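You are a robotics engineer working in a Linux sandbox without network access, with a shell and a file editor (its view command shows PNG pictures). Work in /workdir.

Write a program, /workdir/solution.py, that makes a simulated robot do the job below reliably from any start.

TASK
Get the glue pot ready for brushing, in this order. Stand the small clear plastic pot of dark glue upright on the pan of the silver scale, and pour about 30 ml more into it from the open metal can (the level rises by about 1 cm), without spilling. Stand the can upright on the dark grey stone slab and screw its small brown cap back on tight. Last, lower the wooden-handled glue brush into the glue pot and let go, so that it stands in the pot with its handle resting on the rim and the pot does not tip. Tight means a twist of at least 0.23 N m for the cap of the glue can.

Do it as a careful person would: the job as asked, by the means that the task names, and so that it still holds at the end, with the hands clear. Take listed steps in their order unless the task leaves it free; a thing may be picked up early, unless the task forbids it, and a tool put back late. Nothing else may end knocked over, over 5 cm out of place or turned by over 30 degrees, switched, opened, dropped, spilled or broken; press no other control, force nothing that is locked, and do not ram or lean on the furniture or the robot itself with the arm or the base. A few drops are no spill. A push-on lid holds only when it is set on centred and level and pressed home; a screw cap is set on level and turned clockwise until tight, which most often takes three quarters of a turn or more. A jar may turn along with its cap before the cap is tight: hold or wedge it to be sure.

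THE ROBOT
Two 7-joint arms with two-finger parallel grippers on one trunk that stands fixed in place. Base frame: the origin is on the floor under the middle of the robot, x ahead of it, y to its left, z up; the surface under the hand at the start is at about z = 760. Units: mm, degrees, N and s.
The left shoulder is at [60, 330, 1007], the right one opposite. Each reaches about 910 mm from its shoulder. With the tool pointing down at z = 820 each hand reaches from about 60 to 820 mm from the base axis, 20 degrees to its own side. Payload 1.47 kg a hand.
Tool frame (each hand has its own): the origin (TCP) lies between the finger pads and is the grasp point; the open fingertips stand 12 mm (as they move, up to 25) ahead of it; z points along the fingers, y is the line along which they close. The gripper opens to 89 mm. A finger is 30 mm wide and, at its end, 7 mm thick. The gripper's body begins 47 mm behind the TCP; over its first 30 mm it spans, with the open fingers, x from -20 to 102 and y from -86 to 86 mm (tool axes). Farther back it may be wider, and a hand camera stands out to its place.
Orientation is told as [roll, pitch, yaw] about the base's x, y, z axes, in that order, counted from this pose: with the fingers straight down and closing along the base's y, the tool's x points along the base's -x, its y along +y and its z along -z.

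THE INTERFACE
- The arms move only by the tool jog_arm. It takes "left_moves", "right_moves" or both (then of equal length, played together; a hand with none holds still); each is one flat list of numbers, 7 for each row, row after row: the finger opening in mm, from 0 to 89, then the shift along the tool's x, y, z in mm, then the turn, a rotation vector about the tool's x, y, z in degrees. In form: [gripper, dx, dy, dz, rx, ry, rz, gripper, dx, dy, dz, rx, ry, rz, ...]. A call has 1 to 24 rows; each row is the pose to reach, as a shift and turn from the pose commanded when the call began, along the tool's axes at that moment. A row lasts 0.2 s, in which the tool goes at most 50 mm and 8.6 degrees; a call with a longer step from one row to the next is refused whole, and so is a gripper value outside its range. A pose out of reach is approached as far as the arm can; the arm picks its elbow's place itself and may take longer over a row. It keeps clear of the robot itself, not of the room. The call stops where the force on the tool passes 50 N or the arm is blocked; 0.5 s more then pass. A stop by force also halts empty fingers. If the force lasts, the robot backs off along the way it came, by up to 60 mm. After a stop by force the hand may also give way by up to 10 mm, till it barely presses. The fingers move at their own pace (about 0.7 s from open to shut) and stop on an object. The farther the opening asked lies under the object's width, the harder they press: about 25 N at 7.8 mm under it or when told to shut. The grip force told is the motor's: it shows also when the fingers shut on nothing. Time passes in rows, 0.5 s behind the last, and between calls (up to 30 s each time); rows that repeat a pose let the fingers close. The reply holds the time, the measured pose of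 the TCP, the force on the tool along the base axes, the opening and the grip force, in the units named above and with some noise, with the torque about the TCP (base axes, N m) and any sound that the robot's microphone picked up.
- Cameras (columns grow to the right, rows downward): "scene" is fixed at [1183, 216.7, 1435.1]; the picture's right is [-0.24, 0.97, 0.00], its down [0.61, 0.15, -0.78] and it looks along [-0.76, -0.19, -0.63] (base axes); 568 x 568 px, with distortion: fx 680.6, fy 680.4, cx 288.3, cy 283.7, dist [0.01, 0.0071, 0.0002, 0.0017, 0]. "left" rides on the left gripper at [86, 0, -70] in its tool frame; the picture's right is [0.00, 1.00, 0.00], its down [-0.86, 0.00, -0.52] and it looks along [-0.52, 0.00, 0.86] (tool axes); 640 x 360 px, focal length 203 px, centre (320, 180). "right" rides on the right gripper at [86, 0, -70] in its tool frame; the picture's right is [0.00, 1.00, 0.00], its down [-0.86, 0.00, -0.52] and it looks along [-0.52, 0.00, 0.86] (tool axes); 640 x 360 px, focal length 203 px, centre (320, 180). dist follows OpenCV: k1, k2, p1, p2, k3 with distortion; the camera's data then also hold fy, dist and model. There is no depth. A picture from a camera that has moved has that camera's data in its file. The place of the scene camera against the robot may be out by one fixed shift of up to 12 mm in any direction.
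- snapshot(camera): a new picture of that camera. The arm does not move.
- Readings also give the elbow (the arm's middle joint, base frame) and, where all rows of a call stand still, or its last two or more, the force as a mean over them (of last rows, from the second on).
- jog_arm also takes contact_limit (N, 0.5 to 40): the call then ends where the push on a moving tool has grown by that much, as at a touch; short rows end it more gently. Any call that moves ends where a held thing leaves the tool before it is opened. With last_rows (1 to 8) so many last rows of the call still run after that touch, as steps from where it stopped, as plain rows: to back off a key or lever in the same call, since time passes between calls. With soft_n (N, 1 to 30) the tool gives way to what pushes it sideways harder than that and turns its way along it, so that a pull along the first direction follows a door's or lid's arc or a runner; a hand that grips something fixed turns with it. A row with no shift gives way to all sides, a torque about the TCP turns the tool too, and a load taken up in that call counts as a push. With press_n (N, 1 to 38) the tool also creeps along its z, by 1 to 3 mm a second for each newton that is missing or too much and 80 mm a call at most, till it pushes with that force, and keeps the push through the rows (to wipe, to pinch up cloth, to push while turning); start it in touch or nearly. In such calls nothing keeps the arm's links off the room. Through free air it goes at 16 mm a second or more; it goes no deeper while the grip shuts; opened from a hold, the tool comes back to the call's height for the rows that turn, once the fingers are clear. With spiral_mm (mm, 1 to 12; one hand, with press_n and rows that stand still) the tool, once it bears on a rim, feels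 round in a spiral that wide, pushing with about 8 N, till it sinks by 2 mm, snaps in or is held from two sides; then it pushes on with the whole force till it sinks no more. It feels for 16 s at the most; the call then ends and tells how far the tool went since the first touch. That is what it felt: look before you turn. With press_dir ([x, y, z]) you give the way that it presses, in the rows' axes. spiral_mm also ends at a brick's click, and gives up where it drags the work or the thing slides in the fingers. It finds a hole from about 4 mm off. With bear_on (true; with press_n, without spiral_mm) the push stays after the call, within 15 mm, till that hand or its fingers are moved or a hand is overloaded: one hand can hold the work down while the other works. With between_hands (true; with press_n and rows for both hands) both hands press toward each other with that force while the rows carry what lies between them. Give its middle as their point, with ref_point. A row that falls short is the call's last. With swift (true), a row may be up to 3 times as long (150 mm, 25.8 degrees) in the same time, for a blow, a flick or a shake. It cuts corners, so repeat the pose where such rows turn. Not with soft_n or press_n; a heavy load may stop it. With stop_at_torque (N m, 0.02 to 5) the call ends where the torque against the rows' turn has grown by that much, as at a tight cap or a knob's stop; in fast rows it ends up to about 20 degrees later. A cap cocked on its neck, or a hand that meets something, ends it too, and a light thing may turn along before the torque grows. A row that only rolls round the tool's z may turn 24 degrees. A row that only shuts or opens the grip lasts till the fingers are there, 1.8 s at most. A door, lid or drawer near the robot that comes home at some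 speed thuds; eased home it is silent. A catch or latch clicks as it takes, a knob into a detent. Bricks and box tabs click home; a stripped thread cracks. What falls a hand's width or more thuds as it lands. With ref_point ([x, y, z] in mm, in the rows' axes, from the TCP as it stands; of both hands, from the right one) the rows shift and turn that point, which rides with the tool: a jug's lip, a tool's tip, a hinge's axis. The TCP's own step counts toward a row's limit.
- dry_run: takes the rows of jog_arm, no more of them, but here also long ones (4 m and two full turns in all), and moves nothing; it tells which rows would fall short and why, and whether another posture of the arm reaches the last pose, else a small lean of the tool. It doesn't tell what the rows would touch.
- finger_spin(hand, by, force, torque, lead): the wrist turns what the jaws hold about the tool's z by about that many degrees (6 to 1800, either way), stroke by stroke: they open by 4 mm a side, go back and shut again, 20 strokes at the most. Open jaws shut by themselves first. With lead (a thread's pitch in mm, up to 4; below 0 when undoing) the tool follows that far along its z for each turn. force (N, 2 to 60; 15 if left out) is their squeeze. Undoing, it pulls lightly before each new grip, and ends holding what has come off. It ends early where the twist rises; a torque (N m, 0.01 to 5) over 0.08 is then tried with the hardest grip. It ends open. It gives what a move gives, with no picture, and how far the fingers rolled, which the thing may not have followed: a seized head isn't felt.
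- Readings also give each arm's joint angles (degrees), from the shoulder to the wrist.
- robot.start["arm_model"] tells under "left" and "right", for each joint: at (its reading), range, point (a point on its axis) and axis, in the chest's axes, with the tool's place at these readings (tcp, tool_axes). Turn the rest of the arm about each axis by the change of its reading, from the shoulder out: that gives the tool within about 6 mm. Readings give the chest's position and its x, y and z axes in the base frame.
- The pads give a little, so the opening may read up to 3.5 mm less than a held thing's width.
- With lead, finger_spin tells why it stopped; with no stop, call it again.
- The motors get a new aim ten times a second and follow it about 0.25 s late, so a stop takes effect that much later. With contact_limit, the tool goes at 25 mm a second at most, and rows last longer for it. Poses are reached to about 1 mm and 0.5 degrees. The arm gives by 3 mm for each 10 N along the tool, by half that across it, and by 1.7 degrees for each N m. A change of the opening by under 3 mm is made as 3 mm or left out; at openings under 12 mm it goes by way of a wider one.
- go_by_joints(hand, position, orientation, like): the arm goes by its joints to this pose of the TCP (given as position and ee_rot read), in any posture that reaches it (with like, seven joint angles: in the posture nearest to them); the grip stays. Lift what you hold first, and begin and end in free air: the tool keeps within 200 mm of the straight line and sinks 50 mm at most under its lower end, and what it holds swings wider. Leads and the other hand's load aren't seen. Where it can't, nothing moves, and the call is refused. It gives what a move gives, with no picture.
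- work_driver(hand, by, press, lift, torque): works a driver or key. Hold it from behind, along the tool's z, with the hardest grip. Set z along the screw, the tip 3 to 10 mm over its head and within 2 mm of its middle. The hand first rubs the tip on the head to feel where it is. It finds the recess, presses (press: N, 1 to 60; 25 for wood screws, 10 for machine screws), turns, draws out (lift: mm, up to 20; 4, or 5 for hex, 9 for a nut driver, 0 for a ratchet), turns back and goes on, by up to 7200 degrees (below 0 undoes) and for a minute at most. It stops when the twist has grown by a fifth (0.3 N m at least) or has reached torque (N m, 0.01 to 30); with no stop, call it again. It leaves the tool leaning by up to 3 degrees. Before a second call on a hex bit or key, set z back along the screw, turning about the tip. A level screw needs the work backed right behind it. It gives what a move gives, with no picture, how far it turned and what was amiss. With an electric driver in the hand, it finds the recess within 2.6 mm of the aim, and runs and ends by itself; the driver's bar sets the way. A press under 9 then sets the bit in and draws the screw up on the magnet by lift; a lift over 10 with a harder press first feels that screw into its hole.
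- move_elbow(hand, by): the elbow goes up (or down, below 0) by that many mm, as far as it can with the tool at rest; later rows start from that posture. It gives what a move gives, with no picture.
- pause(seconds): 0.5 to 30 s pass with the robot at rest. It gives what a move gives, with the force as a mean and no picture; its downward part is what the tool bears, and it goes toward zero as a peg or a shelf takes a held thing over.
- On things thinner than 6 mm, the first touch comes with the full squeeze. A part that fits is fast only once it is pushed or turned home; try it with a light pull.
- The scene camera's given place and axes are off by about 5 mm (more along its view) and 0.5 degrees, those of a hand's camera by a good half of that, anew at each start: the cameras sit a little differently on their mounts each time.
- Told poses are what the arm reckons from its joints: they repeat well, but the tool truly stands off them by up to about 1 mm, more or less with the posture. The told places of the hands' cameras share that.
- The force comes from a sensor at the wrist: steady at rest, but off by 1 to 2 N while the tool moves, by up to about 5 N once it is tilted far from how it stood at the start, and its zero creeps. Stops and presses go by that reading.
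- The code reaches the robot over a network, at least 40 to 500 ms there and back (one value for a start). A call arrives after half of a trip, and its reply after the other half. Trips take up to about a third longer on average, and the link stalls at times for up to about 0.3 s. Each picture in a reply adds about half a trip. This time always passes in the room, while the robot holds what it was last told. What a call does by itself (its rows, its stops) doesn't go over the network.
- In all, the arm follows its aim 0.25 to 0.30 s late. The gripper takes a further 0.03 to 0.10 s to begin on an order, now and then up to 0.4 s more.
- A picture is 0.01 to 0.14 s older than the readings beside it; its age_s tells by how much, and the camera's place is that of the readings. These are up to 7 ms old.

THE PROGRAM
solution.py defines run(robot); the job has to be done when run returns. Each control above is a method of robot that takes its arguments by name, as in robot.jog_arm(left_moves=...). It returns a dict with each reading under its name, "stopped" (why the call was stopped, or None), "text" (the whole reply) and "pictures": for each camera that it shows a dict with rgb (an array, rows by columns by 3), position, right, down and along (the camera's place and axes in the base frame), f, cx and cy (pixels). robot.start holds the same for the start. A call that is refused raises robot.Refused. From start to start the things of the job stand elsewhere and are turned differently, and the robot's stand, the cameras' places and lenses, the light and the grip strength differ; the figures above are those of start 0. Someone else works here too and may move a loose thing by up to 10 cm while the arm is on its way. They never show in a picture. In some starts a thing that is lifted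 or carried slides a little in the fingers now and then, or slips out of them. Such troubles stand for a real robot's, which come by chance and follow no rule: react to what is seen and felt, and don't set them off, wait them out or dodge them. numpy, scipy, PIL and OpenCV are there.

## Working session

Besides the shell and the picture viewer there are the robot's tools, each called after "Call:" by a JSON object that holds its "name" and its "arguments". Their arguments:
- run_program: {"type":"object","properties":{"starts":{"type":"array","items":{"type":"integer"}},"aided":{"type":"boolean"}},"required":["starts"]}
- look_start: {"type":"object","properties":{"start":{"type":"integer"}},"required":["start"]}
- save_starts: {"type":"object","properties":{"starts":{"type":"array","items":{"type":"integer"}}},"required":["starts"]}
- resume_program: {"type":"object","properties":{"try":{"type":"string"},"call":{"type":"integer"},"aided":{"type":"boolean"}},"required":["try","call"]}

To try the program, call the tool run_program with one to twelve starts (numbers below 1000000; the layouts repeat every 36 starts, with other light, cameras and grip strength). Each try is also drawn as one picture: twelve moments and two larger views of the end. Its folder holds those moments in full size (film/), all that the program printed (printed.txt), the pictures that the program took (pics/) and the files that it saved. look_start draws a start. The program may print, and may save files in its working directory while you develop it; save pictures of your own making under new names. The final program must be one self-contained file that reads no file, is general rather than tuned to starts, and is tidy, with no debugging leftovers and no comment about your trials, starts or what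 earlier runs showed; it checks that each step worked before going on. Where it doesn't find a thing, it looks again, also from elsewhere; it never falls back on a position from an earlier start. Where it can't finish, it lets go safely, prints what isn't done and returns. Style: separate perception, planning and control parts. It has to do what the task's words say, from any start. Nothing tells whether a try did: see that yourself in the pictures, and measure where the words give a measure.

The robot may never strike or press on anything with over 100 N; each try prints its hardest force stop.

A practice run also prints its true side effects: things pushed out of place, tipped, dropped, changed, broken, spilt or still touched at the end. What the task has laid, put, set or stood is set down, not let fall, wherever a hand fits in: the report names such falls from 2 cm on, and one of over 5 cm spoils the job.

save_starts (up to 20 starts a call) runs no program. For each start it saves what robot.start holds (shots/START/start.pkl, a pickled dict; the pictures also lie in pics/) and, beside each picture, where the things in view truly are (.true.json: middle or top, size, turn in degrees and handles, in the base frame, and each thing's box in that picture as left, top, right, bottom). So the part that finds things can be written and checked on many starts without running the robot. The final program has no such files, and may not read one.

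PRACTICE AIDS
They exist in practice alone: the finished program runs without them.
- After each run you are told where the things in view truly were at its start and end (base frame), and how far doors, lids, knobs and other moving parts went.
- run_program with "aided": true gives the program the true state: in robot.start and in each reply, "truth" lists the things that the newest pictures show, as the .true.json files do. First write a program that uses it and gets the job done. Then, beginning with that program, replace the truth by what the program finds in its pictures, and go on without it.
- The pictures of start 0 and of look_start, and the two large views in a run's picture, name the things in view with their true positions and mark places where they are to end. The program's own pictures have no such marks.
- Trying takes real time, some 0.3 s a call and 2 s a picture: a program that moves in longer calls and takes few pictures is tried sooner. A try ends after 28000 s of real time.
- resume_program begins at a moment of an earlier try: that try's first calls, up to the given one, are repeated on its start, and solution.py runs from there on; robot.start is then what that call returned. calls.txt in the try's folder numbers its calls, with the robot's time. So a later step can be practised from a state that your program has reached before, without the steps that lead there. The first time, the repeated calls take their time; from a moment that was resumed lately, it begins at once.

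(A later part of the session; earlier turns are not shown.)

```bash
cd /workdir; cat src/p2_planning.py
```

```text
# ======================================================================================
# Planning
# ======================================================================================

FREE_HEIGHT = TABLE + 290  # a tool up here is over everything on the table
WRIST_BEHIND_TCP, WRIST_REACH = 247.0, 660.0
TRIALS = 1500
RANDOM = np.random.default_rng(0)

LOOKOUTS = {  # a free hand rests at its first one
    "left": [Pose(vector(480, 250, 1160), tool_axes(0, 8, 180)),
             Pose(vector(600, 140, 1150), tool_axes(-20, 28, 180)),
             Pose(vector(500, 60, 1150), tool_axes(-15, 15, 180)),
             Pose(vector(370, 100, 1120), tool_axes(0, -5, 180))],
    "right": [Pose(vector(390, -370, 1140), tool_axes(25, 5, 180)),
              Pose(vector(610, -180, 1150), tool_axes(30, 28, 180)),
              Pose(vector(520, -260, 1130), tool_axes(10, 12, 180)),
              Pose(vector(370, -200, 1120), tool_axes(0, -5, 180))],
}
ASIDE = Pose(vector(380, 420, 1140), tool_axes(0, 8, 180))  # leaves the pot to the right hand
SCALE_GATES = [(-150, 2, 0), (-25, -125, 0)]  # where the pot still just clears the scale's edge
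OPEN, NARROW = 89.0, 14.0


def grasp(offset, tilt, roll=0.0):
    """How a thing sits in a tool that has taken it at an offset from its origin."""
    return seen_from(Pose(vector(*offset), tool_axes(0, tilt, roll)), Pose(np.zeros(3), np.eye(3)))


Hold = namedtuple("Hold", "in_tool opening width stand_offs freedom")
"""A way to hold a thing. The stand-offs, each back and up, lead to it."""

POT_HOLD = Hold(grasp((0, 0, 38), 0, 180), OPEN, 67.5, [(0, 150), (0, 70), (0, 50)],
                Freedom((0, 0, 0), [(0, 0), (0, 0), (-4, 32), (0, 0)]))
CAN_HOLD = Hold(grasp((-5, 0, 80), 75), OPEN, 84.5, [(90, 70), (50, 22), (50, 0)],
                Freedom((0, 0, CAN_HEIGHT), [(-64, 16), (-0.5, 1.5), (-32, 44), (-24, 24)]))
CAN_BRACE = Hold(grasp((-7, 0, 55), 82), OPEN, 84.5, [(110, 110), (60, 55), (60, 0)], None)
CAP_HOLD = Hold(grasp((-4.5, 0, 30.5), 42), 55.0, 36.5, [(0, 110), (0, 45), (0, 25)], None)
TIPPING_HOLDS = {  # the cap sits at the fingers' very corner, so that it can be set down turned
    CAP: Hold(grasp((-9, 0, 27), 60), 55.0, 36.5, [(-20, 110), (-20, 45), (0, 25)], None),
    CAP_ON_SIDE: Hold(grasp((-18, 0, 27), 60), 55.0, 36.5, [(-25, 110), (-25, 55), (0, 40)], None),
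}
BRUSH_GRIP = (78, 0, 26.5)
BRUSH_HOLD = Hold(grasp(BRUSH_GRIP, 0), 40.0, 11.5, [(0, 130), (0, 55), (0, 25)],
                  Freedom((78, 0, BRUSH_RADIUS), [(-24, 24), (0, 0), (0, 0), (-40, 40)]))
STROKE, THREAD_PITCH = 50.0, 3.0  # one stroke turns the cap this far
BRUSH_LEAN = 39.0  # at which the handle just meets the rim

Reach = namedtuple("Reach", "arm joints other_arm")
"""An arm, how it stands, and the balls that cover the other one."""
Route = namedtuple("Route", "pick way postures room")
"""The chosen alternative: its index, by name its poses and the joints at them, its least room."""
Pour = namedtuple("Pour", "azimuth postures")
"""Where the fingers point while pouring, and the postures that the arm goes through."""


class Setback(Exception):
    """A step went wrong in a way that another go may put right."""


class Arm:
    """The kinematics and bulk of one arm, for many postures at a time."""

    def __init__(self, model, chest):
        self.zero = np.array(model["at"])
        self.low, self.high = np.array(model["range"]).T
        self.points = point_of(chest, model["point"])
        self.shoulder = self.points[0]
        axes = rotate(chest.axes, model["axis"])
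        self.axes = axes / np.linalg.norm(axes, axis=1, keepdims=True)
        self.crosses = np.array([np.cross(np.eye(3), axis) for axis in self.axes])
        tool = Rotation.from_matrix(np.transpose(model["tool_axes"])).as_matrix()
        self.tool = composed(chest, Pose(np.array(model["tcp"]), tool))

    def bearing(self, place):
        return azimuth_of(place - self.shoulder)

    def raised(self, pose):
        """A tool pose lifted to free air, and drawn in as far as the arm's length asks."""
        place = at_height(pose.place, np.maximum(pose.place[..., 2], FREE_HEIGHT))
        wrist = place - WRIST_BEHIND_TCP * pose.axes[..., 2] - self.shoulder
        excess = spacing(wrist, 0) - np.sqrt(np.maximum(WRIST_REACH ** 2 - wrist[..., 2] ** 2, 0))
        return Pose(place - heading(azimuth_of(wrist)) * np.maximum(excess, 0)[..., None], pose.axes)

    def forward(self, joints):
        """The tool's poses, and each joint's point and axis."""
        angles = np.radians(joints - self.zero).T[..., None, None]
        axes, shift = np.broadcast_to(np.eye(3), (len(joints), 3, 3)), 0.0
        points, directions = [], []
        for point, axis, cross, angle in zip(self.points, self.axes, self.crosses, angles):
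            points.append(axes @ point + shift)
            directions.append(axes @ axis)
            axes = axes @ (np.eye(3) + np.sin(angle) * cross + (1 - np.cos(angle)) * (cross @ cross))
            shift = points[-1] - axes @ point
        return composed(Pose(shift, axes), self.tool), np.stack(points, 1), np.stack(directions, 1)

    def solve(self, goal, joints, rounds):
        """Joints that reach the goal poses with least motion, and by how much they miss."""
        for remaining in range(rounds, -1, -1):
            tool, points, directions = self.forward(joints)
            twist = Rotation.from_matrix(goal.axes @ inverse(tool.axes)).as_rotvec()
            error = np.hstack([goal.place - tool.place, 200 * twist])
            if not remaining:
                return joints, np.linalg.norm(error, axis=1)
            rates = np.dstack([np.cross(directions, tool.place[:, None] - points), 200 * directions])
            damped = inverse(rates) @ rates + 100 * np.eye(6)
            change = np.degrees(rates @ np.linalg.solve(damped, error[..., None]))[..., 0]
            change *= np.minimum(1, 25 / (np.abs(change).max(1, keepdims=True) + 1e-9))
            joints = np.clip(joints + change, self.low, self.high)

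    def balls(self, joints, gap):
        """Centres and radii of balls that cover the hand and the forearm; the elbow comes last."""
        half, share = gap / 2, gap / 89
        pairs = [(x, half + 4, 18 - 12 * share ** 3, 7) for x in (-8, 8)]
        pairs += [(0, half + 9, -25, 16), (0, 42 + 34 * share, -45 - 25 * share ** 2, 13),
                  (0, 27, -72, 27), (0, 20, -105, 33)]
        hand = np.array([(x, side * y, z, radius) for x, y, z, radius in pairs for side in (-1, 1)]
                        + [(-42, 0, -102, 23), (93, 0, -87, 21), (0, 0, -140, 46), (0, 0, -185, 45)])
        tool, points, directions = self.forward(joints)
        elbow, wrist = points[:, 3], points[:, 4]
        forearm = directions[:, 4] * ((elbow - wrist) * directions[:, 4]).sum(1, keepdims=True)
        links = [wrist + side * 35 * directions[:, 5] for side in (-1, 1)]
        links += [wrist + part * forearm for part in (0.25, 0.5, 0.75)] + [elbow]
        centres = np.hstack([tool.place[:, None] + hand[:, :3] @ inverse(tool.axes), np.stack(links, 1)])
        return centres, np.r_[hand[:, 3], 48, 48, 52, 52, 52, 85]


def beside(points, obstacle):
    """Level distance from an obstacle's side; below 0 within it."""
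    out = np.abs((points - obstacle.top.place) @ obstacle.top.axes[:, :2]) - obstacle.half
    return np.linalg.norm(np.maximum(out, 0), axis=-1) + np.minimum(out.max(-1), 0) - obstacle.radius


def roominess(centres, radii, obstacles, other_arm):
    """How much room each posture leaves; the slim parts of the hand need less than the links."""
    bulky = radii >= 45
    room = np.where(bulky, centres[..., 2] - TABLE, np.inf)
    for obstacle in obstacles:
        aside, above = beside(centres, obstacle), centres[..., 2] - obstacle.top.place[2]
        outside = np.hypot(np.maximum(aside, 0), np.maximum(above, 0))
        room = np.minimum(room, outside + np.minimum(np.maximum(aside, above), 0))
    others, other_radii = other_arm
    apart = (centres ** 2).sum(-1)[..., None] + (others ** 2).sum(-1) - 2 * centres @ others.T
    room = np.minimum(room, (np.sqrt(np.abs(apart)) - other_radii).min(-1) - 20) - radii
    return np.where(bulky, room, 10 + 2 * room).min(-1)


def best_route(reach, way, obstacles, cost=0.0, gap=OPEN, regroup=True):
    """Picks, among alternative ways, the one that the arm can follow with most room to spare.

    With regroup the arm goes to the first pose by its joints, in any posture; else it jogs there.
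    """
    arm = reach.arm
    way = {name: Pose(np.broadcast_to(place, (TRIALS, 3)), np.broadcast_to(axes, (TRIALS, 3, 3)))
           for name, (place, axes) in way.items()}

    def ease(postures):
        centres, radii = arm.balls(postures, gap)
        margin = np.minimum(postures - arm.low, arm.high - postures).min(1)
        sagging = np.maximum(arm.shoulder[2] + 15 - centres[:, -1, 2], 0)
        outward = centres[:, -1, 1] * np.sign(arm.shoulder[1])  # an elbow on its own side is out of the way
        room = roominess(centres, radii, obstacles, reach.other_arm)
        return np.min([room, 2 * margin, 10 + 0.2 * outward], 0).clip(None, 50) - sagging

    def by_joints(goal, postures):
        blend = RANDOM.uniform(0, 1.5, (TRIALS, 1)).clip(0, 1)
        seeds = postures + blend * (0.9 * RANDOM.uniform(arm.low, arm.high, (TRIALS, 7)) - postures)
        reached, miss = arm.solve(goal, seeds, 30)
        eases = [ease(postures + share * (reached - postures)) for share in np.linspace(0.2, 1, 7)]
        begin, halfway = (arm.forward(each)[0].place for each in (postures, (postures + reached) / 2))
        swing = np.linalg.norm(halfway - (begin + goal.place) / 2, axis=1)
        travel = 0.03 * np.abs(reached - postures).max(1) + 20 * ramp(swing, 150, 250)
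        return reached, np.min(eases, 0) - travel - 100 * np.maximum(miss - 1, 0)

    def by_jogging(goal, postures):
        begin = arm.forward(postures)[0]
        shift = goal.place - begin.place
        twist = turn_between(begin.axes, goal.axes)
        lengths = np.maximum(np.linalg.norm(shift, axis=1) / 45, np.linalg.norm(twist, axis=1) / 10)
        steps, eases = int(np.median(lengths)) + 1, []
        for share in np.arange(1, steps + 1) / steps:
            before = postures
            postures, miss = arm.solve(Pose(begin.place + share * shift, begin.axes @ turn(twist, share)), before, 3)
            jerk = np.maximum(np.abs(postures - before).max(1) - 12, 0)
            eases.append(ease(postures) - 2 * jerk - 100 * np.maximum(miss - 1, 0))
        return postures, np.min(eases, 0)

    alive, postures, trail = np.arange(TRIALS), np.tile(reach.joints, (TRIALS, 1)), {}
    worst, total = np.full(TRIALS, np.inf), np.zeros(TRIALS)
    for legs, (name, goal) in enumerate(way.items(), 1):
        travel = by_joints if regroup and legs == 1 else by_jogging
        postures, eased = travel(Pose(goal.place[alive], goal.axes[alive]), postures)
        trail[name] = dict(zip(alive, postures))
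        worst[alive], total[alive] = np.minimum(worst[alive], eased), total[alive] + eased
        keep = np.argsort((cost - worst - total / legs)[alive])[:max(3 * len(alive) // 4, 300)]
        alive, postures = alive[keep], postures[keep]
    pick = alive[0]
    if worst[pick] < -14:
        raise Setback("no way for the arm with room enough")
    return Route(pick, {name: Pose(pose.place[pick], pose.axes[pick]) for name, pose in way.items()},
                 {name: trail[name][pick] for name in way}, worst[pick])


def spread(low, high):
    return RANDOM.uniform(low, high, TRIALS)


def low_heights(place):
    """Heights at which to carry a small thing from a place; most of them just clear the slab."""
    return max(SLAB_TOP + 15, place[2] + 20) + 220 * spread(0, 1) ** 5


def passing_height(bench, thing, radius, *places):
    """The height for a thing's foot, just over whatever lies near its way through these places."""
    path = np.linspace(places[:-1], places[1:], 30)
    return 16 + max(obstacle.top.place[2] for obstacle in bench.obstacles(thing)
                    if beside(path, obstacle).min() < radius + 18)


def backed(tool, by, up=0.0):
    """A tool pose drawn back level, against the way its fingers point, and lifted."""
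    return shifted(tool, up * UP - by * heading(azimuth_of(tool.axes[..., 2])))


def viewpoints(target, azimuth, elevation, distance, swivel):
    """Tool poses, camera toward the arm's side, that show a target from a direction."""
    toward = -(heading(azimuth) * np.cos(np.radians(elevation))[:, None]
               + UP * np.sin(np.radians(elevation))[:, None])
    facing = azimuth + 180 + swivel
    ahead = np.degrees(np.arctan2((toward * heading(facing)).sum(1), -toward[:, 2]))
    axes = tool_axes(facing, ahead - 20, 180)
    return Pose(target - toward * distance[:, None] - axes @ CAMERA_IN_TOOL, axes)


def withdrawn(tool):
    return shifted(tool, -70 * tool.axes[..., 2])


def taking_way(arm, thing, hold):
    """From free air by two places to look from, and one to go straight in from, to the grasp."""
    take = carrying(thing, hold.in_tool)
    far, near, poised = (backed(take, *stand_off) for stand_off in hold.stand_offs)
    return {"enter": arm.raised(far), "far": far, "near": near, "poised": poised, "take": take}


def leaving_way(arm, tool):
    return {"clear": withdrawn(tool), "leave": arm.raised(withdrawn(tool))}


def plan_rest(reach, bench, lookout):
    return best_route(reach, {"enter": lookout}, bench.obstacles())


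def plan_pot(reach, bench):
    """From above; then a low carry, onto the scale by a gate that leads past the tare button."""
    pot, spot = bench[POT].place, point_of(bench.pan, [-10, -10, 0])
    gates = point_of(bench[SCALE], SCALE_GATES)
    heights = np.array([passing_height(bench, POT, POT_RADIUS, pot, gate, spot) for gate in gates])
    gate, height = gates[np.argmin(spacing(gates, pot) + 20 * heights)], heights.min()
    taking, setting = spread(-40, 130), spread(-20, 60)
    way = taking_way(reach.arm, upright(pot, taking), POT_HOLD)
    put = carrying(upright(spot, setting), POT_HOLD.in_tool)
    way |= {"lift": shifted(way["take"], (height - pot[2]) * UP),
            "gate": carrying(upright(at_height(gate, height), setting), POT_HOLD.in_tool),
            "over": shifted(put, (height - spot[2]) * UP), "put": put}
    return best_route(reach, way | leaving_way(reach.arm, put), bench.obstacles(POT),
                      0.1 * np.abs(taking) + 0.1 * np.abs(setting))


def pouring(pot, azimuth, tilt):
    """The can's pose, tipped to the left of an azimuth, with its lip over the pot."""
    height = np.interp(tilt, [0, 30, 45, 60, 75, 90, 110], [160, 140, 112, 84, 58, 36, 30])
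    aside = np.interp(tilt, [0, 30, 45, 60], [90, 45, 22, 10])
    lip = pot + (POT_HEIGHT + height) * UP + aside * heading(azimuth - 90)
    axes = turn(heading(azimuth), -tilt) @ turn(UP, azimuth)
    return Pose(lip - rotate(axes, [0, NECK_RADIUS, CAN_HEIGHT]), axes)


def can_spot(bench, left, right):
    """The place on the slab nearest to its middle that both arms reach with ease."""
    room = SLAB_HALF[0] - CAN_RADIUS - 10
    offsets = grid(np.linspace(-room, room, 25), np.linspace(-room, room, 25), [SLAB_TOP - TABLE])
    places = point_of(bench[SLAB], offsets)
    stretch = (np.maximum(spacing(places, left.shoulder) - 760, 0) ** 2
               + np.maximum(spacing(places, right.shoulder) - 785, 0) ** 2)
    return places[np.argmin(stretch + 0.05 * spacing(offsets, 0) ** 2)]


def setting_way(arm, spot, height, in_tool):
    put = carrying(upright(spot, arm.bearing(spot) + spread(-35, -5)), in_tool)
    return {"over": shifted(put, (height - spot[2]) * UP), "put": put} | leaving_way(arm, put)


def plan_can(reach, bench, spot):
    """From the side, in a posture that lasts through pouring and setting down."""
    arm, can, pot = reach.arm, bench[CAN].place, bench[POT].place
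    azimuth = arm.bearing(pot) + spread(-32, -12)
    tipping = [pouring(pot, azimuth, tilt) for tilt in (0, 45, 80, 110, 45, 0)]
    beside_pot = tipping[0].place.mean(0)
    height = passing_height(bench, CAN, CAN_RADIUS, can, beside_pot, spot, can)
    way = taking_way(arm, upright(can, arm.bearing(can) + spread(-42, -10)), CAN_HOLD)
    way["lift"] = shifted(way["take"], (height - can[2]) * UP)
    by_pot = dict(enumerate(carrying(pose, CAN_HOLD.in_tool) for pose in tipping))
    by_pot = {"beside": shifted(by_pot[0], (height - beside_pot[2]) * UP)} | by_pot
    way |= by_pot | setting_way(arm, spot, height, CAN_HOLD.in_tool)
    route = best_route(reach, way, bench.obstacles(CAN))
    return route, Pour(azimuth[route.pick], [route.postures[name] for name in by_pot])


def plan_setting(reach, bench, spot, height, in_tool):
    way = setting_way(reach.arm, spot, height, in_tool)
    return best_route(reach, way, bench.obstacles(CAN), regroup=False)


def plan_reading(reach, bench):
    """A view of the display from the left, under the pouring hand."""
    side = azimuth_of(bench[SCALE].axes[:, 0]) + spread(95, 135)
    distance, swivel = spread(235, 290), spread(-10, 75)
    look = viewpoints(point_of(bench[SCALE], DISPLAY_MIDDLE), side, spread(38, 47), distance, swivel)
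    way = {"enter": reach.arm.raised(backed(look, 40)), "look": look}
    return best_route(reach, way, bench.obstacles(CAN), 0.1 * distance, gap=NARROW)


def cap_hold(arm, can):
    """Fingers at a slant, so that the camera looks down on cap and mouth; flatter for a far can."""
    far = ramp(spacing(can, arm.shoulder), 800, 860)
    return CAP_HOLD._replace(in_tool=grasp((-4.5 - 4 * far, 0, 30.5 - far), 42 + 8 * far))


def turning_way(arm, can, hold):
    seat = can + CAP_SEAT * UP
    cap = upright(seat, arm.bearing(seat) + STROKE / 2 + spread(-15, 15))
    begin = carrying(cap, hold.in_tool)
    end = carrying(Pose(seat, cap.axes @ turn(UP, -STROKE)), hold.in_tool)
    return {"begin": begin, "end": end, "again": begin, "last": end} | leaving_way(arm, end)


def capping_way(arm, can, hold):
    """Up beside the can, in over its mouth and through the strokes."""
    way = turning_way(arm, can, hold)
    hover = backed(way["begin"], 50, 42)
    rise = shifted(hover, -spread(90, 170)[:, None] * heading(arm.bearing(can) - spread(0, 50)))
    return {"rise": rise, "hover": hover} | way


def plan_cap(reach, bench, hold):
    """The cap is carried low to where it waits while the other hand takes hold of the can."""
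    arm, cap, can = reach.arm, bench[CAP].place, bench[CAN].place
    way = taking_way(arm, upright(cap, arm.bearing(cap) + spread(-25, 35)), hold)
    height = low_heights(cap)
    spot = can - spread(200, 300)[:, None] * heading(arm.bearing(can) - spread(0, 30))
    waiting = carrying(upright(at_height(spot, height), arm.bearing(spot) + spread(-10, 25)), hold.in_tool)
    way |= {"lift": shifted(way["take"], (height - cap[2])[:, None] * UP), "wait": waiting}
    return best_route(reach, way | capping_way(arm, can, hold), bench.obstacles(), 0.3 * height, hold.opening)


def plan_inspection(reach, bench):
    cap = bench[CAP].place
    way = taking_way(reach.arm, upright(cap, reach.arm.bearing(cap) + spread(-60, 60)), CAP_HOLD)
    return best_route(reach, {name: way[name] for name in ("enter", "far")}, bench.obstacles())


def plan_tipping(reach, bench, lie):
    """A quarter turn of the cap, away from the robot; it is set down on a clear spot close by."""
    arm, cap, obstacles = reach.arm, bench[CAP], bench.obstacles()
    if lie is CAP:
        cap = upright(cap.place, arm.bearing(cap.place) + spread(-70, 70))
    spot = vector(spread(420, 560), spread(-190, 80), TABLE)
    cramped = np.maximum(60 - np.min([beside(spot, obstacle) for obstacle in obstacles], 0), 0)
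    way = taking_way(arm, cap, TIPPING_HOLDS[lie])
    height = low_heights(cap.place) + 30
    put = Pose(spot + 28.5 * UP, tool_axes(np.clip(arm.bearing(spot) + spread(-30, 30), -60, 60), -30))
    way |= {"lift": Pose(at_height(way["take"].place, height), way["take"].axes),
            "over": Pose(at_height(spot, height), put.axes), "put": put}
    cost = 0.1 * spacing(spot, cap.place) + 0.3 * height + 3 * cramped
    return best_route(reach, way | leaving_way(arm, put), obstacles, cost, CAP_HOLD.opening)


def plan_capping(reach, bench, hold):
    way = capping_way(reach.arm, bench[CAN].place, hold)
    return best_route(reach, way, bench.obstacles(), gap=hold.opening, regroup=False)


def plan_retightening(reach, bench, hold):
    way = turning_way(reach.arm, bench[CAN].place, hold)
    way = taking_way(reach.arm, composed(way["begin"], hold.in_tool), hold) | way
    return best_route(reach, way, bench.obstacles(), gap=hold.opening)


def plan_brace(reach, bench):
    """The other hand's hold on the can, as low as the slab allows."""
    foot, lower = bench[CAN].place, spread(-10, 18).clip(0)
    can = upright(foot - lower[:, None] * UP, reach.arm.bearing(foot) + spread(-30, 40))
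    return best_route(reach, taking_way(reach.arm, can, CAN_BRACE), bench.obstacles(CAN), -lower)


def brush_pose(tip, facing, tilt, roll):
    """The brush with its tip at a place, as a tool with that azimuth, tilt and roll would hold it."""
    axes = tool_axes(facing, tilt, roll) @ BRUSH_HOLD.in_tool.axes
    return Pose(tip - rotate(axes, BRUSH_TIP), axes)


def dipping_way(arm, pot, in_tool):
    """The brush goes in leaning, till its tip is at the far wall and its handle at the rim."""
    facing, tilt = arm.bearing(pot) + spread(-25, 25), spread(65, 90)
    roll = np.degrees(np.arccos(np.cos(np.radians(BRUSH_LEAN)) / np.sin(np.radians(tilt))))
    roll *= RANDOM.choice([-1, 1], TRIALS)
    leaning = heading(azimuth_of(tool_axes(facing, tilt, roll)[..., 0]))
    tips = {"above": pot + 115 * UP, "rim": pot + 78 * UP, "put": pot + 8 * UP - 22 * leaning}
    way = {name: carrying(brush_pose(tip, facing, tilt, roll), in_tool) for name, tip in tips.items()}
    return way | leaving_way(arm, way["put"])


def plan_brush(reach, bench):
    """From above; then the brush is carried low, past the near side of the can, and up to the pot."""
    arm, brush, pot = reach.arm, bench[BRUSH], bench[POT].place
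    way = taking_way(arm, brush, BRUSH_HOLD)
    height, facing = low_heights(brush.place), arm.bearing(pot) + spread(-15, 15)
    passing = at_height(bench[CAN].place - spread(150, 220)[:, None] * heading(0), height + BRUSH_GRIP[2])
    nearby = brush_pose(pot + (POT_HEIGHT + 60) * UP - 100 * heading(facing), facing, 60, 0)
    way |= {"lift": shifted(way["take"], (height - brush.place[2])[:, None] * UP),
            "pass": Pose(passing, tool_axes(spread(-10, 20), 0)), "nearby": carrying(nearby, BRUSH_HOLD.in_tool)}
    way |= dipping_way(arm, pot, BRUSH_HOLD.in_tool)
    return best_route(reach, way, bench.obstacles(BRUSH), 0.3 * height, BRUSH_HOLD.opening)


def plan_dip(reach, bench, in_tool):
    way = dipping_way(reach.arm, bench[POT].place, in_tool)
    return best_route(reach, way, bench.obstacles(BRUSH), gap=BRUSH_HOLD.opening, regroup=False)


class Dosing:
    """Chooses short pours, each from what the one before it gave."""

    EMPTY_CAN = 200.0
    FLOW = 0.5  # ml in one row, for each degree of tilt past the brink
    DRAIN = 16.0  # ml that move the brink by one degree
    RAMP_ROWS = 1.5

    def __init__(self, can_weight):
        millilitres = (can_weight / 0.00981 - self.EMPTY_CAN) / GLUE_DENSITY
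        self.brink = min(self.brink_for(millilitres), 89) - 4
        self.flowing = False

    @staticmethod
    def brink_for(millilitres):
        """The tilt at which that much glue reaches the can's lip."""
        x, y, z = grid(np.arange(-42, 43, 3.0), np.arange(-42, 43, 3.0), np.arange(2.5, CAN_HEIGHT, 3)).T
        inside = np.hypot(x, y) < np.interp(z, [122, 150], [41.5, 15])
        tilts = np.radians(np.arange(110.0, 30.0, -1))
        heights = np.outer(np.cos(tilts), z[inside] - CAN_HEIGHT) - np.outer(np.sin(tilts), x[inside] - 15)
        return np.interp(millilitres, 0.027 * (heights < 0).sum(1), np.degrees(tilts))

    def next_pour(self, missing):
        """The tilt to go to and the number of rows to stay there."""
        portion = missing if self.flowing and missing < 12 else min(0.6 * missing, 13)
        head = np.clip(portion / (self.FLOW * (4 + self.RAMP_ROWS)), 1.8, 3.5)
        rows = np.clip(round(portion / (self.FLOW * head) - self.RAMP_ROWS), 1, 6 if self.flowing else 4)
        return self.brink + head, int(rows)

    def note(self, tilt, rows, gained):
        self.brink = tilt - gained / (self.FLOW * (rows + self.RAMP_ROWS)) + gained / self.DRAIN
        self.flowing |= gained > 1
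```

```bash
cd /workdir; sed -n 255,290p src/p3_control.py; cat src/p1_perception.py
```

```text
                if not hand.is_at(pose):
                    hand.go_by_joints(plan_rest(self.reach(hand), self.bench, pose))
                return
            except Setback:
                if not tries_left:
                    raise

    def back_out(self, legs_to_keep=0):
        """Takes back the legs of both hands, the last one first; a hand that is free goes to rest."""
        while len(self.trail) > legs_to_keep:
            hand, undo = self.trail.pop()
            undo()
            if not any(leg.hand is hand for leg in self.trail):
                self.park(hand, LOOKOUTS[hand.side][0])

    def clear_hands(self):
        """Backs out all the way, whatever goes wrong on it; what is still held is put back."""
        while self.trail:
            try:
                self.back_out()
            except Setback as setback:
                print(f"While clearing the hands: {setback}.")

    # ---- keeping track of the bench ----

    def looks_round(self):
        """Yields more and more views, as the hands go from lookout to lookout."""
        views = [hand.look() for hand in self.hands if not hand.is_at(LOOKOUTS[hand.side][0])]
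        for lookouts in zip(*LOOKOUTS.values()):
            for hand, lookout in zip(self.hands, lookouts):
                self.park(hand, lookout)
            views = views + [hand.look() for hand in self.hands]
            yield views

    def sight(self, thing, search):
        """The thing's pose, by as many views as it takes to be sure of it, or None."""
# ======================================================================================
# Perception
# ======================================================================================

Part = namedtuple("Part", "cue points normals low high depth")
"""A convex upright prism of one colour cue; depth is how far in from its outline that holds."""
Sighting = namedtuple("Sighting", "pose score")


@dataclass(eq=False)
class Thing:
    """How a thing looks and how it is searched for. Its origin is the middle of its foot."""

    name: str
    parts: list
    step: float
    turns: tuple = (0,)
    least: float = 0.4  # the lowest score that counts as seen
    rod: bool = False


def disc(cue, radius, low, high, middle=(0, 0)):
    normals = heading(np.arange(0, 360, 15.0))[:, :2]
    return Part(cue, radius * normals + middle, normals, low, high, 0.45 * radius)


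def block(cue, half, low, high, middle=(0, 0)):
    points, normals = [], []
    for axis, side in itertools.product((0, 1), (-1, 1)):
        count = 8 if half[1 - axis] >= 0.7 * half[axis] else 2
        for along in np.linspace(-0.8, 0.8, count + 2)[1:-1] * (1.0 if count == 2 else 1.25):
            points.append(np.roll([side, along], axis) * half + middle)
            normals.append(np.roll([side, 0], axis))
    return Part(cue, np.array(points), np.array(normals), low, high, min(0.8 * min(half), 16))


def rod_end(at, outward):
    normals = np.tile([outward, 0.0], (3, 1))
    return Part("wood", vector(at, [-2, 0, 2]), normals, BRUSH_RADIUS, BRUSH_RADIUS, 12)


POT = Thing("glue pot", [disc("glue", 32, 2, 23)], 6)
HELD_POT = Thing("glue pot", POT.parts, 6, least=0.2)
CAN = Thing("can", [disc("black", 15, CAN_HEIGHT, CAN_HEIGHT)], 4)
HELD_CAN = Thing("can", [disc("dark", 15, CAN_HEIGHT, CAN_HEIGHT)], 4)
CAP = Thing("cap", [disc("brown", CAP_RADIUS, 0, CAP_HEIGHT)], 5)
CAP_ON_SIDE = Thing("cap", [block("brown", (CAP_HEIGHT / 2, CAP_RADIUS), 20, 20)], 4, tuple(range(-90, 90, 10)))
CAPPED_CAN = Thing("capped can", [disc("brown", CAP_RADIUS, CAP_SEAT, CAP_SEAT + CAP_HEIGHT)], 5)
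SLAB = Thing("slab", [block("stone", (99, 99), 22, 27)], 12, tuple(range(0, 90, 9)), 0.35)
SCALE = Thing("scale", [block("silver", SCALE_HALF, 15, 18)], 12, tuple(range(0, 180, 9)), 0.35)
BUTTON = Thing("tare button", [disc("dark", 11, 19, 19)], 3)
BRUSH = Thing("brush", [block("grey", (12, 4.5), BRUSH_RADIUS, BRUSH_RADIUS),
                        block("wood", (63.5, 6), BRUSH_RADIUS, BRUSH_RADIUS, (75.5, 0))],
              4, tuple(range(0, 360, 4)), 0.25, rod=True)
HANDLE = Thing("brush handle", [block("wood", (42, 6), BRUSH_RADIUS, BRUSH_RADIUS, (97, 0))],
               4, rod=True)
HELD_BRUSH = Thing("brush", [rod_end(139, 1), rod_end(12, -1), rod_end(-30, -1)], 4, least=0.1, rod=True)


class View:
    """A picture with its camera, and maps of colour cues taken relative to the table top."""

    def __init__(self, picture, tool, gap, mount):
        self.picture, self.tool, self.gap = picture, tool, gap
        self.place = point_of(tool, mount)
        self.axes = np.array([picture["right"], picture["down"], picture["along"]], float)
        self.rgb = picture["rgb"].astype(np.float32) + 2
        self.cues = self._cues()
        hidden = self._own_hand()
        for cue in self.cues.values():
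            cue[hidden] = np.nan

    def _cues(self):
        red, green, blue = np.moveaxis(self.rgb, -1, 0)
        tan = (red > 1.08 * green) & (red < 1.7 * green) & (green > 1.2 * blue) & (green > 60)
        table = np.median(self.rgb[tan], 0) if tan.sum() > 500 else np.float32([225, 175, 105])
        red, light, blue = np.moveaxis(np.log(self.rgb / table), -1, 0)
        cool = blue - red
        redness = red - light + 0.33 * cool  # nil for the table, for grey and for any blend of them
        grey, not_scarlet = ramp(cool, 0.15, 0.45), ramp(redness, 0.46, 0.38)
        return {
            "glue": ramp(light, -0.25, -0.85) * ramp(cool, 0.55, 0.35) * not_scarlet,
            "black": ramp(light, -0.9, -1.7) * ramp(redness - ramp(light, -1.7, -5), 0.25, 0.15),
            "brown": ramp(redness, 0.025, 0.12) * not_scarlet,
            "stone": grey * ramp(light, 0.05, -0.15),
            "silver": grey * ramp(light, -0.65, -0.3),
            "grey": grey,
            "dark": ramp(np.exp(light), 0.8, 0.05),
            "wood": ramp(3 * redness - light, 0.0, 0.8) * (1 - grey),
        }

    def _own_hand(self):
        """Mask of the pixels that the camera's own gripper may cover."""
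        mask = np.zeros(self.rgb.shape[:2], np.uint8)
        mask[332:] = 1
        half, share = self.gap / 2, self.gap / 89
        tip = 25 - 12 * share ** 3
        finger = grid([-16, 16], [half, half + 9], [tip - 44, tip])
        link = np.vstack([grid([-19, 19], [half + 2, half + 21], [tip - 42]),
                          grid([-19, 19], [0.6 * half, 54 + 34 * share], [-58])])
        for corners, side in itertools.product((finger, link), (-1, 1)):
            outline = self.project(point_of(self.tool, corners * [1, side, 1]))
            cv2.fillConvexPoly(mask, cv2.convexHull(np.int32(np.round(outline))), 1)
        return cv2.dilate(mask, np.ones((3, 3), np.uint8)) > 0

    def project(self, points):
        picture = self.picture
        x, y, depth = np.moveaxis((points - self.place) @ self.axes.T, -1, 0)
        x, y = (np.where(depth > 5, part / np.maximum(depth, 5), 5.0) for part in (x, y))
        return picture["f"] * vector(x, y) + [picture["cx"] - 0.5, picture["cy"] - 0.5]

    def sample(self, image, points):
        """Values of an image of this view at points in space; NaN outside it."""
        column, row = np.moveaxis(self.project(points), -1, 0)
        return map_coordinates(image, [row, column], order=1, cval=np.nan)

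    def pixel_size(self, place):
        return np.linalg.norm(place - self.place) / self.picture["f"]


def refine(score_of, start, span, rounds):
    """Climbs a score on shrinking grids; score_of takes rows of parameters and the grid's scale."""
    best = np.array(start, float)
    steps = grid(*[np.linspace(-1, 1, 7) if width else [0.0] for width in span])
    for scale in 0.55 ** np.arange(rounds):
        trials = best + steps * span * scale
        scores = score_of(trials, scale)
        best = trials[scores >= scores.max() - 1e-3].mean(0)
    return best


def camera_offset(views):
    """How far a hand's camera sits from its told place, in tool axes, by its open fingers."""
    def edge_contrast(view, offsets):
        half, light = view.gap / 2, np.log(view.rgb.mean(-1))
        edges = [((-15, half, -21), (-15, half, 7), (-1, -1, 0)),
                 ((-11, half, 11.5), (10, half, 11.5), (0, -1, 1)),
                 ((15, half + 2.5, 11), (15, half + 6, 11), (1, 0, 1)),
                 ((15, half + 7, -3), (15, half + 7, 7), (1, 1, 0)),
                 ((15, half + 8, -21), (15, half + 8, -9), (1, 1, 0))]
        total = 0.0
        for (start, end, outward), side in itertools.product(edges, (-1, 1)):
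            points = np.linspace(start, end, 8) + np.multiply.outer([-1, -0.4, 0.4, 1], outward)[:, None]
            values = view.sample(light, point_of(view.tool, points * [1, side, 1])
                                 - (offsets @ view.tool.axes.T)[:, None, None])
            total += np.clip(values[:, 2:].mean(1) - values[:, :2].mean(1), -1, 2).mean(1)
        return total

    def score_of(offsets, _=None):
        return sum(edge_contrast(view, offsets) for view in views)

    coarse = grid(*[np.arange(-7, 7.1, 1.4)] * 3)
    return refine(score_of, coarse[score_of(coarse).argmax()], [1.5] * 3, 4)


def contrast(view, part, poses, reach):
    """For each pose: how much stronger the part's cue is inside its outline than outside."""
    eye = rotate(inverse(poses.axes), view.place - poses.place)
    facing = ((eye[:, None, :2] - part.points) * part.normals).sum(-1) > 0
    reach = min(max(reach, 2.2 * view.pixel_size(poses.place.mean(0))), part.depth)
    rings = part.points + reach * np.multiply.outer([-1, -0.4, 0.4, 1], part.normals)
    local = vector(rings[..., 0], rings[..., 1], np.where(facing, part.low, part.high)[:, None])
    points = poses.place[:, None, None] + local @ inverse(poses.axes)[:, None]
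    values = view.sample(view.cues[part.cue], points)
    step = values[:, :2].mean(1) - values[:, 2:].mean(1)
    return np.nansum(step, 1) / np.maximum((~np.isnan(step)).sum(1), 0.6 * len(part.points))


def rolled_toward(view, poses):
    """Poses of a round rod, rolled about its length until its top faces the camera."""
    middle, along = point_of(poses, BRUSH_RADIUS * UP), poses.axes[..., 0]
    side = np.cross(view.place - middle, along)
    side /= np.linalg.norm(side, axis=-1, keepdims=True)
    top = np.cross(along, side)
    return Pose(middle - BRUSH_RADIUS * top, np.stack([along, side, top], -1))


def match(views, thing, poses, reach):
    """How well a thing at each pose agrees with each view, from 0 to 1."""
    shown = [rolled_toward(view, poses) if thing.rod else poses for view in views]
    scores = np.array([[contrast(view, part, as_shown, reach) for part in thing.parts]
                       for view, as_shown in zip(views, shown)])
    return (scores.mean(1) + scores.min(1)) / 2


def judged(views, thing, pose):
    """A pose with its score, by the two views that agree with it best."""
    scores = match(views, thing, Pose(pose.place[None], pose.axes[None]), 1.6 * thing.step)[:, 0]
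    return Sighting(pose, np.sort(scores)[-2:].mean())


def find_standing(views, thing, places):
    """The best sighting of a thing that stands at about one of these places."""
    first = thing.parts[0]
    reaches = np.abs((first.points * first.normals).sum(1))
    probes = heading(np.arange(0, 360, 45.0)) * [[[0.6 * reaches.min()]], [[1.5 * reaches.max()]]]
    probes = places[:, None, None] + first.high * UP + probes
    values = np.sort(np.nan_to_num([view.sample(view.cues[first.cue], probes) for view in views]))
    promise = values[:, :, 0].mean(-1) - (values[:, :, 1].mean(-1) + values[:, :, 1, -2]) / 2
    likely = places[np.argsort(-np.maximum(promise, 0).sum(0))[:120]]
    trials = np.array([(*place, yaw) for place in likely for yaw in thing.turns])

    def score_of(rows, scale):
        return match(views, thing, upright(rows[:, :3], rows[:, 3]), 1.6 * thing.step * scale).mean(0)

    span = [thing.step, thing.step, 0, np.ptp(thing.turns[:2])]
    best = refine(score_of, trials[score_of(trials, 1).argmax()], span, 6)
    return judged(views, thing, upright(best[:3], best[3]))


def find_near(views, thing, place, within):
    offsets = np.arange(-within, within + 1, thing.step)
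    return find_standing(views, thing, place + grid(offsets, offsets, [0]))


def corrected(view, thing, known, sighting):
    """A thing's pose by a new sighting; a flat look tells only how far aside it is."""
    sight_line = known.place + thing.parts[0].high * UP - view.place
    shift, along = sighting.pose.place - known.place, heading(azimuth_of(sight_line))
    if spacing(sight_line, 0) > -1.4 * sight_line[2]:
        shift -= along * (along @ shift)
    return Pose(known.place + shift, sighting.pose.axes if thing.rod else known.axes)


def shows_hollow(view, cap):
    """Whether a cap, seen from straight above, is much darker within its rim than on it."""
    rings = np.multiply.outer([12, 17], heading(np.arange(0, 360, 10.0)))
    within, rim = np.nanmean(view.sample(np.log(view.rgb[..., 0]), cap + CAP_HEIGHT * UP + rings), 1)
    return within < rim - 0.17


def facing_display(views, scale):
    """Of a scale's two possible poses, the one that has the tare button in its place."""
    poses = [scale, Pose(scale.place, scale.axes @ turn(UP, 180))]
    scores = [find_near(views, BUTTON, point_of(pose, TARE_BUTTON), 9).score for pose in poses]
    return poses[int(np.argmax(scores))]


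Freedom = namedtuple("Freedom", "point bounds")
"""Bounds on how far a point of a held thing shifts along x, y and z, and how it turns about y."""


def find_held(view, thing, grasped, freedom):
    """Where a thing sits in the tool now, given how it was grasped."""
    def in_tool(rows):
        axes = turn([0, 1, 0], rows[..., 3]) @ grasped.axes
        point = point_of(grasped, freedom.point) + rows[..., :3]
        return Pose(point - rotate(axes, freedom.point), axes)

    def score_of(rows, scale):
        scores = match([view], thing, composed(view.tool, in_tool(rows)), 1.6 * thing.step * scale)[0]
        return scores - 0.002 * np.abs(rows[:, 3])

    trials = grid(*(np.arange(low, high + 1, 4.0) for low, high in freedom.bounds))
    span = [min(high - low, 4) for low, high in freedom.bounds]
    best = refine(score_of, trials[score_of(trials, 1).argmax()], span, 6)
    return Sighting(in_tool(best), score_of(best[None], 1)[0])


def find_leaning(views, pot, toward):
    """The best sighting of the brush as it leans in the pot, more or less toward an azimuth."""
    azimuths = toward + np.arange(-75, 76, 2.5)
    azimuth, lean, inset = grid(azimuths, np.arange(31, 48, 2.0), [18, 22, 26, 30]).T
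    axes = turn(UP, azimuth) @ turn([0, 1, 0], lean - 90)
    tips = pot.place + 6 * UP - inset[:, None] * heading(azimuth)
    poses = Pose(tips - rotate(axes, BRUSH_TIP), axes)
    scores = match(views, HANDLE, poses, 1.6 * HANDLE.step).max(0)
    best = scores.argmax()
    return Sighting(Pose(poses.place[best], poses.axes[best]), scores[best])


FONT = """
..+####+... ....+++.... ..++###+... ..++###+... .....+##+.. .########+.
.+######+.. ..+####.... .+#######+. .+#######.. ....+###+.. .###++#+#+.
.###..+##.. .+#####.... .###..+##+. +##+..+##+. ...++###+.. .##+.......
+##+...##+. .++.+##.... +##+...###. ++++...##+. ...++###+.. .##+.......
+##....##+. ....+##.... .......##+. .......##+. ..+#+++#+.. .##+.++....
+##....##+. ....+##.... ......+##+. ......+#+.. .+#++++#+.. +#######+..
+##....###. ....+##.... .....+##+.. ...+####... .+#+..+#+.. +########+.
+##....###. ....+##.... ....+###... ...++###+.. +++...+#+.. +##+...###.
+##....##+. ....+##.... ...+##+.... ......+##+. +++..+##+.. .......+##.
+##....##+. ....+##.... ..+##+..... .......+##. ##########+ .......+##+
+##+...##+. ....+##.... .+##+...... +#+....+##. +#########+ .++....+##.
.###..+##.. ....+##+... +###+.++++. +##+..+##+. ......##+.. +##+..+##+.
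.+######+.. .+########+ +#########. .+#######+. ......##+.. .########..
..+####+... .+########+ +#########. ..+####+... ......##+.. ..+####+...

...+####... ##########. ..+++##++.. ..+#####+.. ...........
..#######.. +#########. .+#######+. .+#######+. ...........
.+##+.+##+. ......+##+. .+##...###. .##+..+###. ...........
.##+...++.. ......+##.. .##+...+##. +##+...+##. ..+++++.+++
+##........ .....+##+.. .##+...+##. +##+...+##. .+#####+##+
+##+++++... .....##+... ..##+.+##+. +##+...+##+ .###..+###+
+########.. ....+##.... ..+#####+.. +###+.+###+ +##+...+##+
+###..+##+. ....##+.... ..##++###+. .+########+ +##+...+##+
+##+...+##. ...+##+.... .##+...+##. ..+###++##+ +##....+##+
+##....+##. ...###..... .##+...+##+ .......+##. +##....+##+
+##+...+##. ..+###..... .##+...+##+ .+++...+##. +##+...+##+
.###..+##+. ..+##+..... .###...+##. .###++###+. .###+.+###+
.+#######.. ..+##...... .+###++##+. .+######+.. .+########+
..+####++.. ..###...... ..+#####+.. ..++##++... ..+##+..##+
........... ........... ........... ........... .......+##+
........... ........... ........... ........... .##+...+##.
........... ........... ........... ........... .+###+###+.
........... ........... ........... ........... ..+####++..
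"""


def glyph_images():
    """The display's signs 0 to 9 and g, at two pixels a millimetre."""
    images = []
    for rows in FONT.strip().split("\n\n"):
        for glyph in zip(*(row.split() for row in rows.splitlines())):
            ink = np.float32([[".+#".index(mark) / 2 for mark in row] for row in glyph])
            ink = np.pad(ink, ((1, 19 - len(ink)), (0, 0)))
            images.append(cv2.GaussianBlur(cv2.resize(ink, None, fx=2, fy=2), (0, 0), 0.7))
    return images


def display_ink(view, scale):
    """The display as from straight above, two pixels a millimetre: how much darker than its ground."""
    across, down = np.meshgrid(np.arange(-60, 52, 0.5), np.arange(-30, 30, 0.5))
    points = point_of(scale, DISPLAY_MIDDLE + vector(-down, -across, 0))
    image = np.nan_to_num(view.sample(view.rgb[..., 1], points))
    ground = cv2.morphologyEx(cv2.GaussianBlur(image, (0, 0), 1), cv2.MORPH_CLOSE, np.ones((15, 15)))
    return np.clip(1 - image / (ground + 1), 0, 1).astype(np.float32)


def read_grams(ink):
    """The number before the unit, read from right to left, or None where it can't be read."""
    fits = np.array([cv2.dilate(cv2.matchTemplate(ink, glyph, cv2.TM_CCOEFF_NORMED), np.ones((3, 3)))
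                     for glyph in glyph_images()])
    digit, unit = fits[:10].max(0), fits[10]
    total = unit[:, 100:] + digit[:, 66:-34] + digit[:, 44:-56].clip(0.6)
    row, first = np.unravel_index(total.argmax(), total.shape)
    faint, figures = ink[row + 8:row + 30, first + 102:first + 120].mean() / 4, ""
    for column in range(first + 66, first - 1, -22):
        cell = ink[row:row + 30, column:column + 20]
        if len(figures) == 3 or cell[2:12, 2:].mean() < faint:
            sign = -1 if cell[16:25, 8:18].mean(1).max() > 2.5 * faint else 1
            return sign * int(figures) if figures else None
        if min(digit[row, column], unit[row, first + 100]) < 0.7:
            break
        figures = str(fits[:10, row, column].argmax()) + figures
    return None


Obstacle = namedtuple("Obstacle", "top half radius")
"""An upright box with rounded corners, from the floor to the pose of its top."""


def rests_within(place, pose, half, margin=0.0):
    local = rotate(inverse(pose.axes), place - pose.place)
    return np.all(np.abs(local[..., :2]) <= np.array(half) - margin, axis=-1)


class Bench(dict):
    """The pose at which each thing was last seen."""

    PLATFORMS = {SCALE: (SCALE_HALF, PAN_TOP), SLAB: (SLAB_HALF, SLAB_TOP)}
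    BULK = [  # top of its middle, half sides, radius of its corners
        (POT, (0, 0, POT_HEIGHT), (0, 0), POT_RADIUS),
        (CAN, (0, 0, 135), (0, 0), CAN_RADIUS),
        (CAN, (0, 0, CAP_SEAT + CAP_HEIGHT), (0, 0), NECK_RADIUS),
        (SCALE, (0, 0, PAN_TOP - TABLE), SCALE_HALF, 0),
        (SLAB, (0, 0, SLAB_TOP - TABLE), SLAB_HALF, 0),
        (BRUSH, (BRUSH_TIP[0] + BRUSH_LENGTH / 2, 0, 11), (BRUSH_LENGTH / 2 - 8, 0), 4),
    ]

    @property
    def pan(self):
        return Pose(point_of(self[SCALE], PAN_MIDDLE), self[SCALE].axes)

    @property
    def pot_on_pan(self):
        return rests_within(self[POT].place, self.pan, PAN_HALF, POT_RADIUS)

    @property
    def can_on_slab(self):
        return rests_within(self[CAN].place, self[SLAB], SLAB_HALF, CAN_RADIUS - 15)

    def search(self, views, thing):
        """The best sighting of a thing on the table or, if it is a loose one, on scale or slab."""
        places = grid(np.arange(290, 960, thing.step), np.arange(-470, 470, thing.step), [TABLE])
        if thing not in self.PLATFORMS:
            for platform, (half, top) in self.PLATFORMS.items():
                places[rests_within(places, self[platform], half), 2] = top
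        if thing in (CAP, BRUSH):
            places = places[spacing(places, self[POT].place) > POT_RADIUS + 15]
        pose, score = find_standing(views, thing, places)
        return Sighting(facing_display(views, pose) if thing is SCALE else pose, score)

    def obstacles(self, *without):
        return [Obstacle(Pose(point_of(self[thing], top), self[thing].axes), half, radius)
                for thing, top, half, radius in self.BULK if thing in self and thing not in without]
```

```bash
cd /workdir; cat shots/15/*.true.json 2>/dev/null | head -c 2500; ls shots/15 shots/15/pics; cat dev/build.sh; cat dev/mock.py
```

```text
shots/15:
pics
start.pkl

shots/15/pics:
000_left.json
000_left.png
000_left.true.json
000_right.json
000_right.png
000_right.true.json
000_scene.json
000_scene.png
000_scene.true.json
# usage: build.sh [skip|full|final]
cd /workdir/src; python - "$1" <<'PY'
import sys,glob
s="\n\n\n".join(open(f).read().strip("\n") for f in sorted(glob.glob("p*.py")))+"\n"
open("/workdir/dev/sol.py","w").write(s)
m=sys.argv[1]
if m in("skip","full"): open("/workdir/solution.py","w").write(s+f"\nSKIP_POUR = {m=='skip'}\n"+open("/workdir/dev/tail.py").read())
if m=="final": open("/workdir/solution.py","w").write(s)
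PY
"""Kinematic stand-in for the simulator: checks planning and clearances on all layouts."""
import sys,pickle,json,glob,time; sys.path.insert(0,'/workdir/dev')
import numpy as np; np.set_printoptions(precision=0,suppress=True,linewidth=220)
import sol; from sol import *
def truth(s):
    T={}
    for f in sorted(glob.glob(f'/workdir/shots/{s}/pics/*.true.json')):
        t=json.load(open(f)); t=t if isinstance(t,list) else t['things']
        for x in t: T[x['name']+('_top' if 'top' in x else '')]=x
    c=lambda k: np.array(T[k].get('centre') or T[k]['top'],float)[:2]
    P=lambda xy,yaw=0: upright(vector(*xy,TABLE),yaw)
    return {POT:P(c('glue pot')),CAN:P(c('refill can of glue')),CAP:P(c('cap of the glue can')),SLAB:P(c('granite slab_top'),T['granite slab_top']['yaw']),
            SCALE:P(c('glue scale pan_top')-[18,0]),BRUSH:P(c('glue brush')-[54,0])}
class Mock:
    class Refused(Exception): pass
    def __init__(s,n):
        s.start=pickle.load(open(f'/workdir/shots/{n}/start.pkl','rb')); s.W=truth(n); s.log={}; s.tag='start'; s.t=0; s.strokes=0
        s.H={h:Hand(None,h,dict(s.start),[]) for h in('left','right')}
        s.q={h:np.array(s.start[h+'_joint angles']) for h in s.H}; s.gap={h:89. for h in s.H}; s.width={h:0 for h in s.H}
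        s.cmd={h:s.pose(h) for h in s.H}
    def pose(s,h): t=s.H[h].arm.forward(s.q[h][None])[0]; return Pose(t.place[0],t.axes[0])
    def check(s,h):
        (a,ra),(b,rb)=(s.H[k].arm.balls(s.q[k][None],s.gap[k]) for k in('left','right'))
        d=(np.linalg.norm(a[0][:,None]-b[0],axis=-1)-ra[:,None]-rb).min()
        c,r=(a,ra) if h=='left' else (b,rb); arm=s.H[h].arm
        tab=(c[0,:,2]-r-TABLE)[r>=20].min(); mg=np.minimum(s.q[h]-arm.low,arm.high-s.q[h]).min()
        if d<8: print('  CLOSE',s.tag,sys._getframe(1).f_code.co_name,h,round(d),s.pose(h).place,s.q[h])
        e=s.log.setdefault(s.tag,[999,999,999]); e[:]=np.minimum(e,[d,tab,mg])
    def reply(s,stopped=None):
        o={'stopped':stopped}
        for h in s.H:
            p=s.pose(h); o|={h+'_position':p.place,h+'_ee_rot':Rotation.from_matrix(p.axes@FINGERS_DOWN).as_euler('xyz',degrees=True),h+'_finger_gap':s.gap[h],h+'_joint angles':s.q[h],h+'_mean force':[0,0,-4.25*(s.gap[h]<86)],h+'_ft_torque':[0,0,(0.3 if h=='right' else -0.3)*(s.strokes==6)]}
        return o
    def pause(s,seconds): s.t+=seconds; return s.reply()
    def go_by_joints(s,hand,position,orientation,like):
        g=Pose(np.array(position),Rotation.from_euler('xyz',orientation,degrees=True).as_matrix()@FINGERS_DOWN); q0=s.q[hand]
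        q1=s.H[hand].arm.solve(g,np.array([like]),10)[0][0]
        for f in np.linspace(0,1,20): s.q[hand]=q0+f*(q1-q0); s.check(hand)
        s.cmd[hand]=g; s.t+=1+np.abs(q1-q0).max()/30; return s.reply()
    def jog_arm(s,left_moves=None,right_moves=None,**opt):
        h='left' if left_moves else 'right'; rows=np.reshape(left_moves or right_moves,(-1,7)); c=s.cmd[h]
        st=np.diff(np.vstack([np.zeros(7),rows]),axis=0); assert len(rows)<=24 and np.linalg.norm(st[:,1:4],axis=1).max()<=50
        for r in rows:
            s.cmd[h]=composed(c,Pose(r[1:4],Rotation.from_rotvec(r[4:],degrees=True).as_matrix()))
            s.gap[h]=max(r[0],s.width[h]); s.q[h]=s.H[h].arm.solve(s.cmd[h],s.q[h][None],6)[0][0]; s.check(h)
        s.strokes+='stop_at_torque' in opt; s.t+=0.2*len(rows)+0.8
        return s.reply()
M=None
Hand.look=lambda s:None; Hand.calibrate_camera=lambda s:None; Hand.check_load=lambda s,*a:None; Job.confirm=lambda s,t:None
Job.refind=lambda s,thing,hand,known,tol:known
def _lower(s,pose,force,depth=10): s.play([carrying(pose,s.in_tool)],step=4); return 0.
Hand.lower_onto=_lower
_shut=Hand.shut_on
def shut(s,thing,hold,pose): M.width[s.side]=hold.width; _shut(s,thing,hold,pose)
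Hand.shut_on=shut
_grip=Hand.grip
def grip(s,o):
    if o>0 and M.strokes in(0,6): M.width[s.side]=0
    _grip(s,o)
Hand.grip=grip
def sight(s,thing,search):
    s.vantages,v=itertools.tee(s.vantages); next(v)
    if thing is CAN and M.tag=='top_up':
        list(v); [s.park(h,LOOKOUTS[h.side][0]) for h in s.hands]
    return s.bench[CAN] if thing is CAPPED_CAN else s.bench[POT]
Job.sight=sight
def find(s,thing): s.sight(thing,None) if s.bench.get(POT) else None; s.bench.setdefault(thing,M.W[thing])
Job.find=find
_G=[106]
def weigh(s): _G[0]+=6; return _G[0]
Job.weigh_pot=weigh
def dose(s,tipped,dosing):
    s.right.note_pose()
    for t in (80,95,108,100): s.right.play([carrying(tipped(t),s.right.in_tool)],step=15,spin=2.7)
    s.poured=DOSE
Job.dose=dose
sol.find_near=lambda views,thing,place,w: Sighting(upright(place,0),1.*(thing is CAP)); sol.shows_hollow=lambda *a:False
_ns=Job.next_step
def ns(s):
    r=_ns(s); M.tag=r.__name__ if r else 'end'; return r
Job.next_step=ns
_br=sol.best_route; rooms=[]
def br(*a,**k): r=_br(*a,**k); rooms.append((sys._getframe(1).f_code.co_name[5:],r.room)); return r
sol.best_route=br
_pc=sol.plan_can
def pc(*a): r=_pc(*a); rooms.append(('az',r[1].azimuth)); return r
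sol.plan_can=pc
if __name__=='__main__':
  warnings.simplefilter('ignore')
  for n in eval(sys.argv[1]):
    M=Mock(n); rooms.clear(); t0=time.time(); run(M)
    print(n,f't{M.t:.0f}',' '.join(f'{k[-5:]}{np.array(v)}' for k,v in M.log.items() if k not in('start','end')),'|',' '.join(f'{k} {r:.0f}' for k,r in rooms if k!='rest' or r<30),f'{time.time()-t0:.0f}s',flush=True)
```

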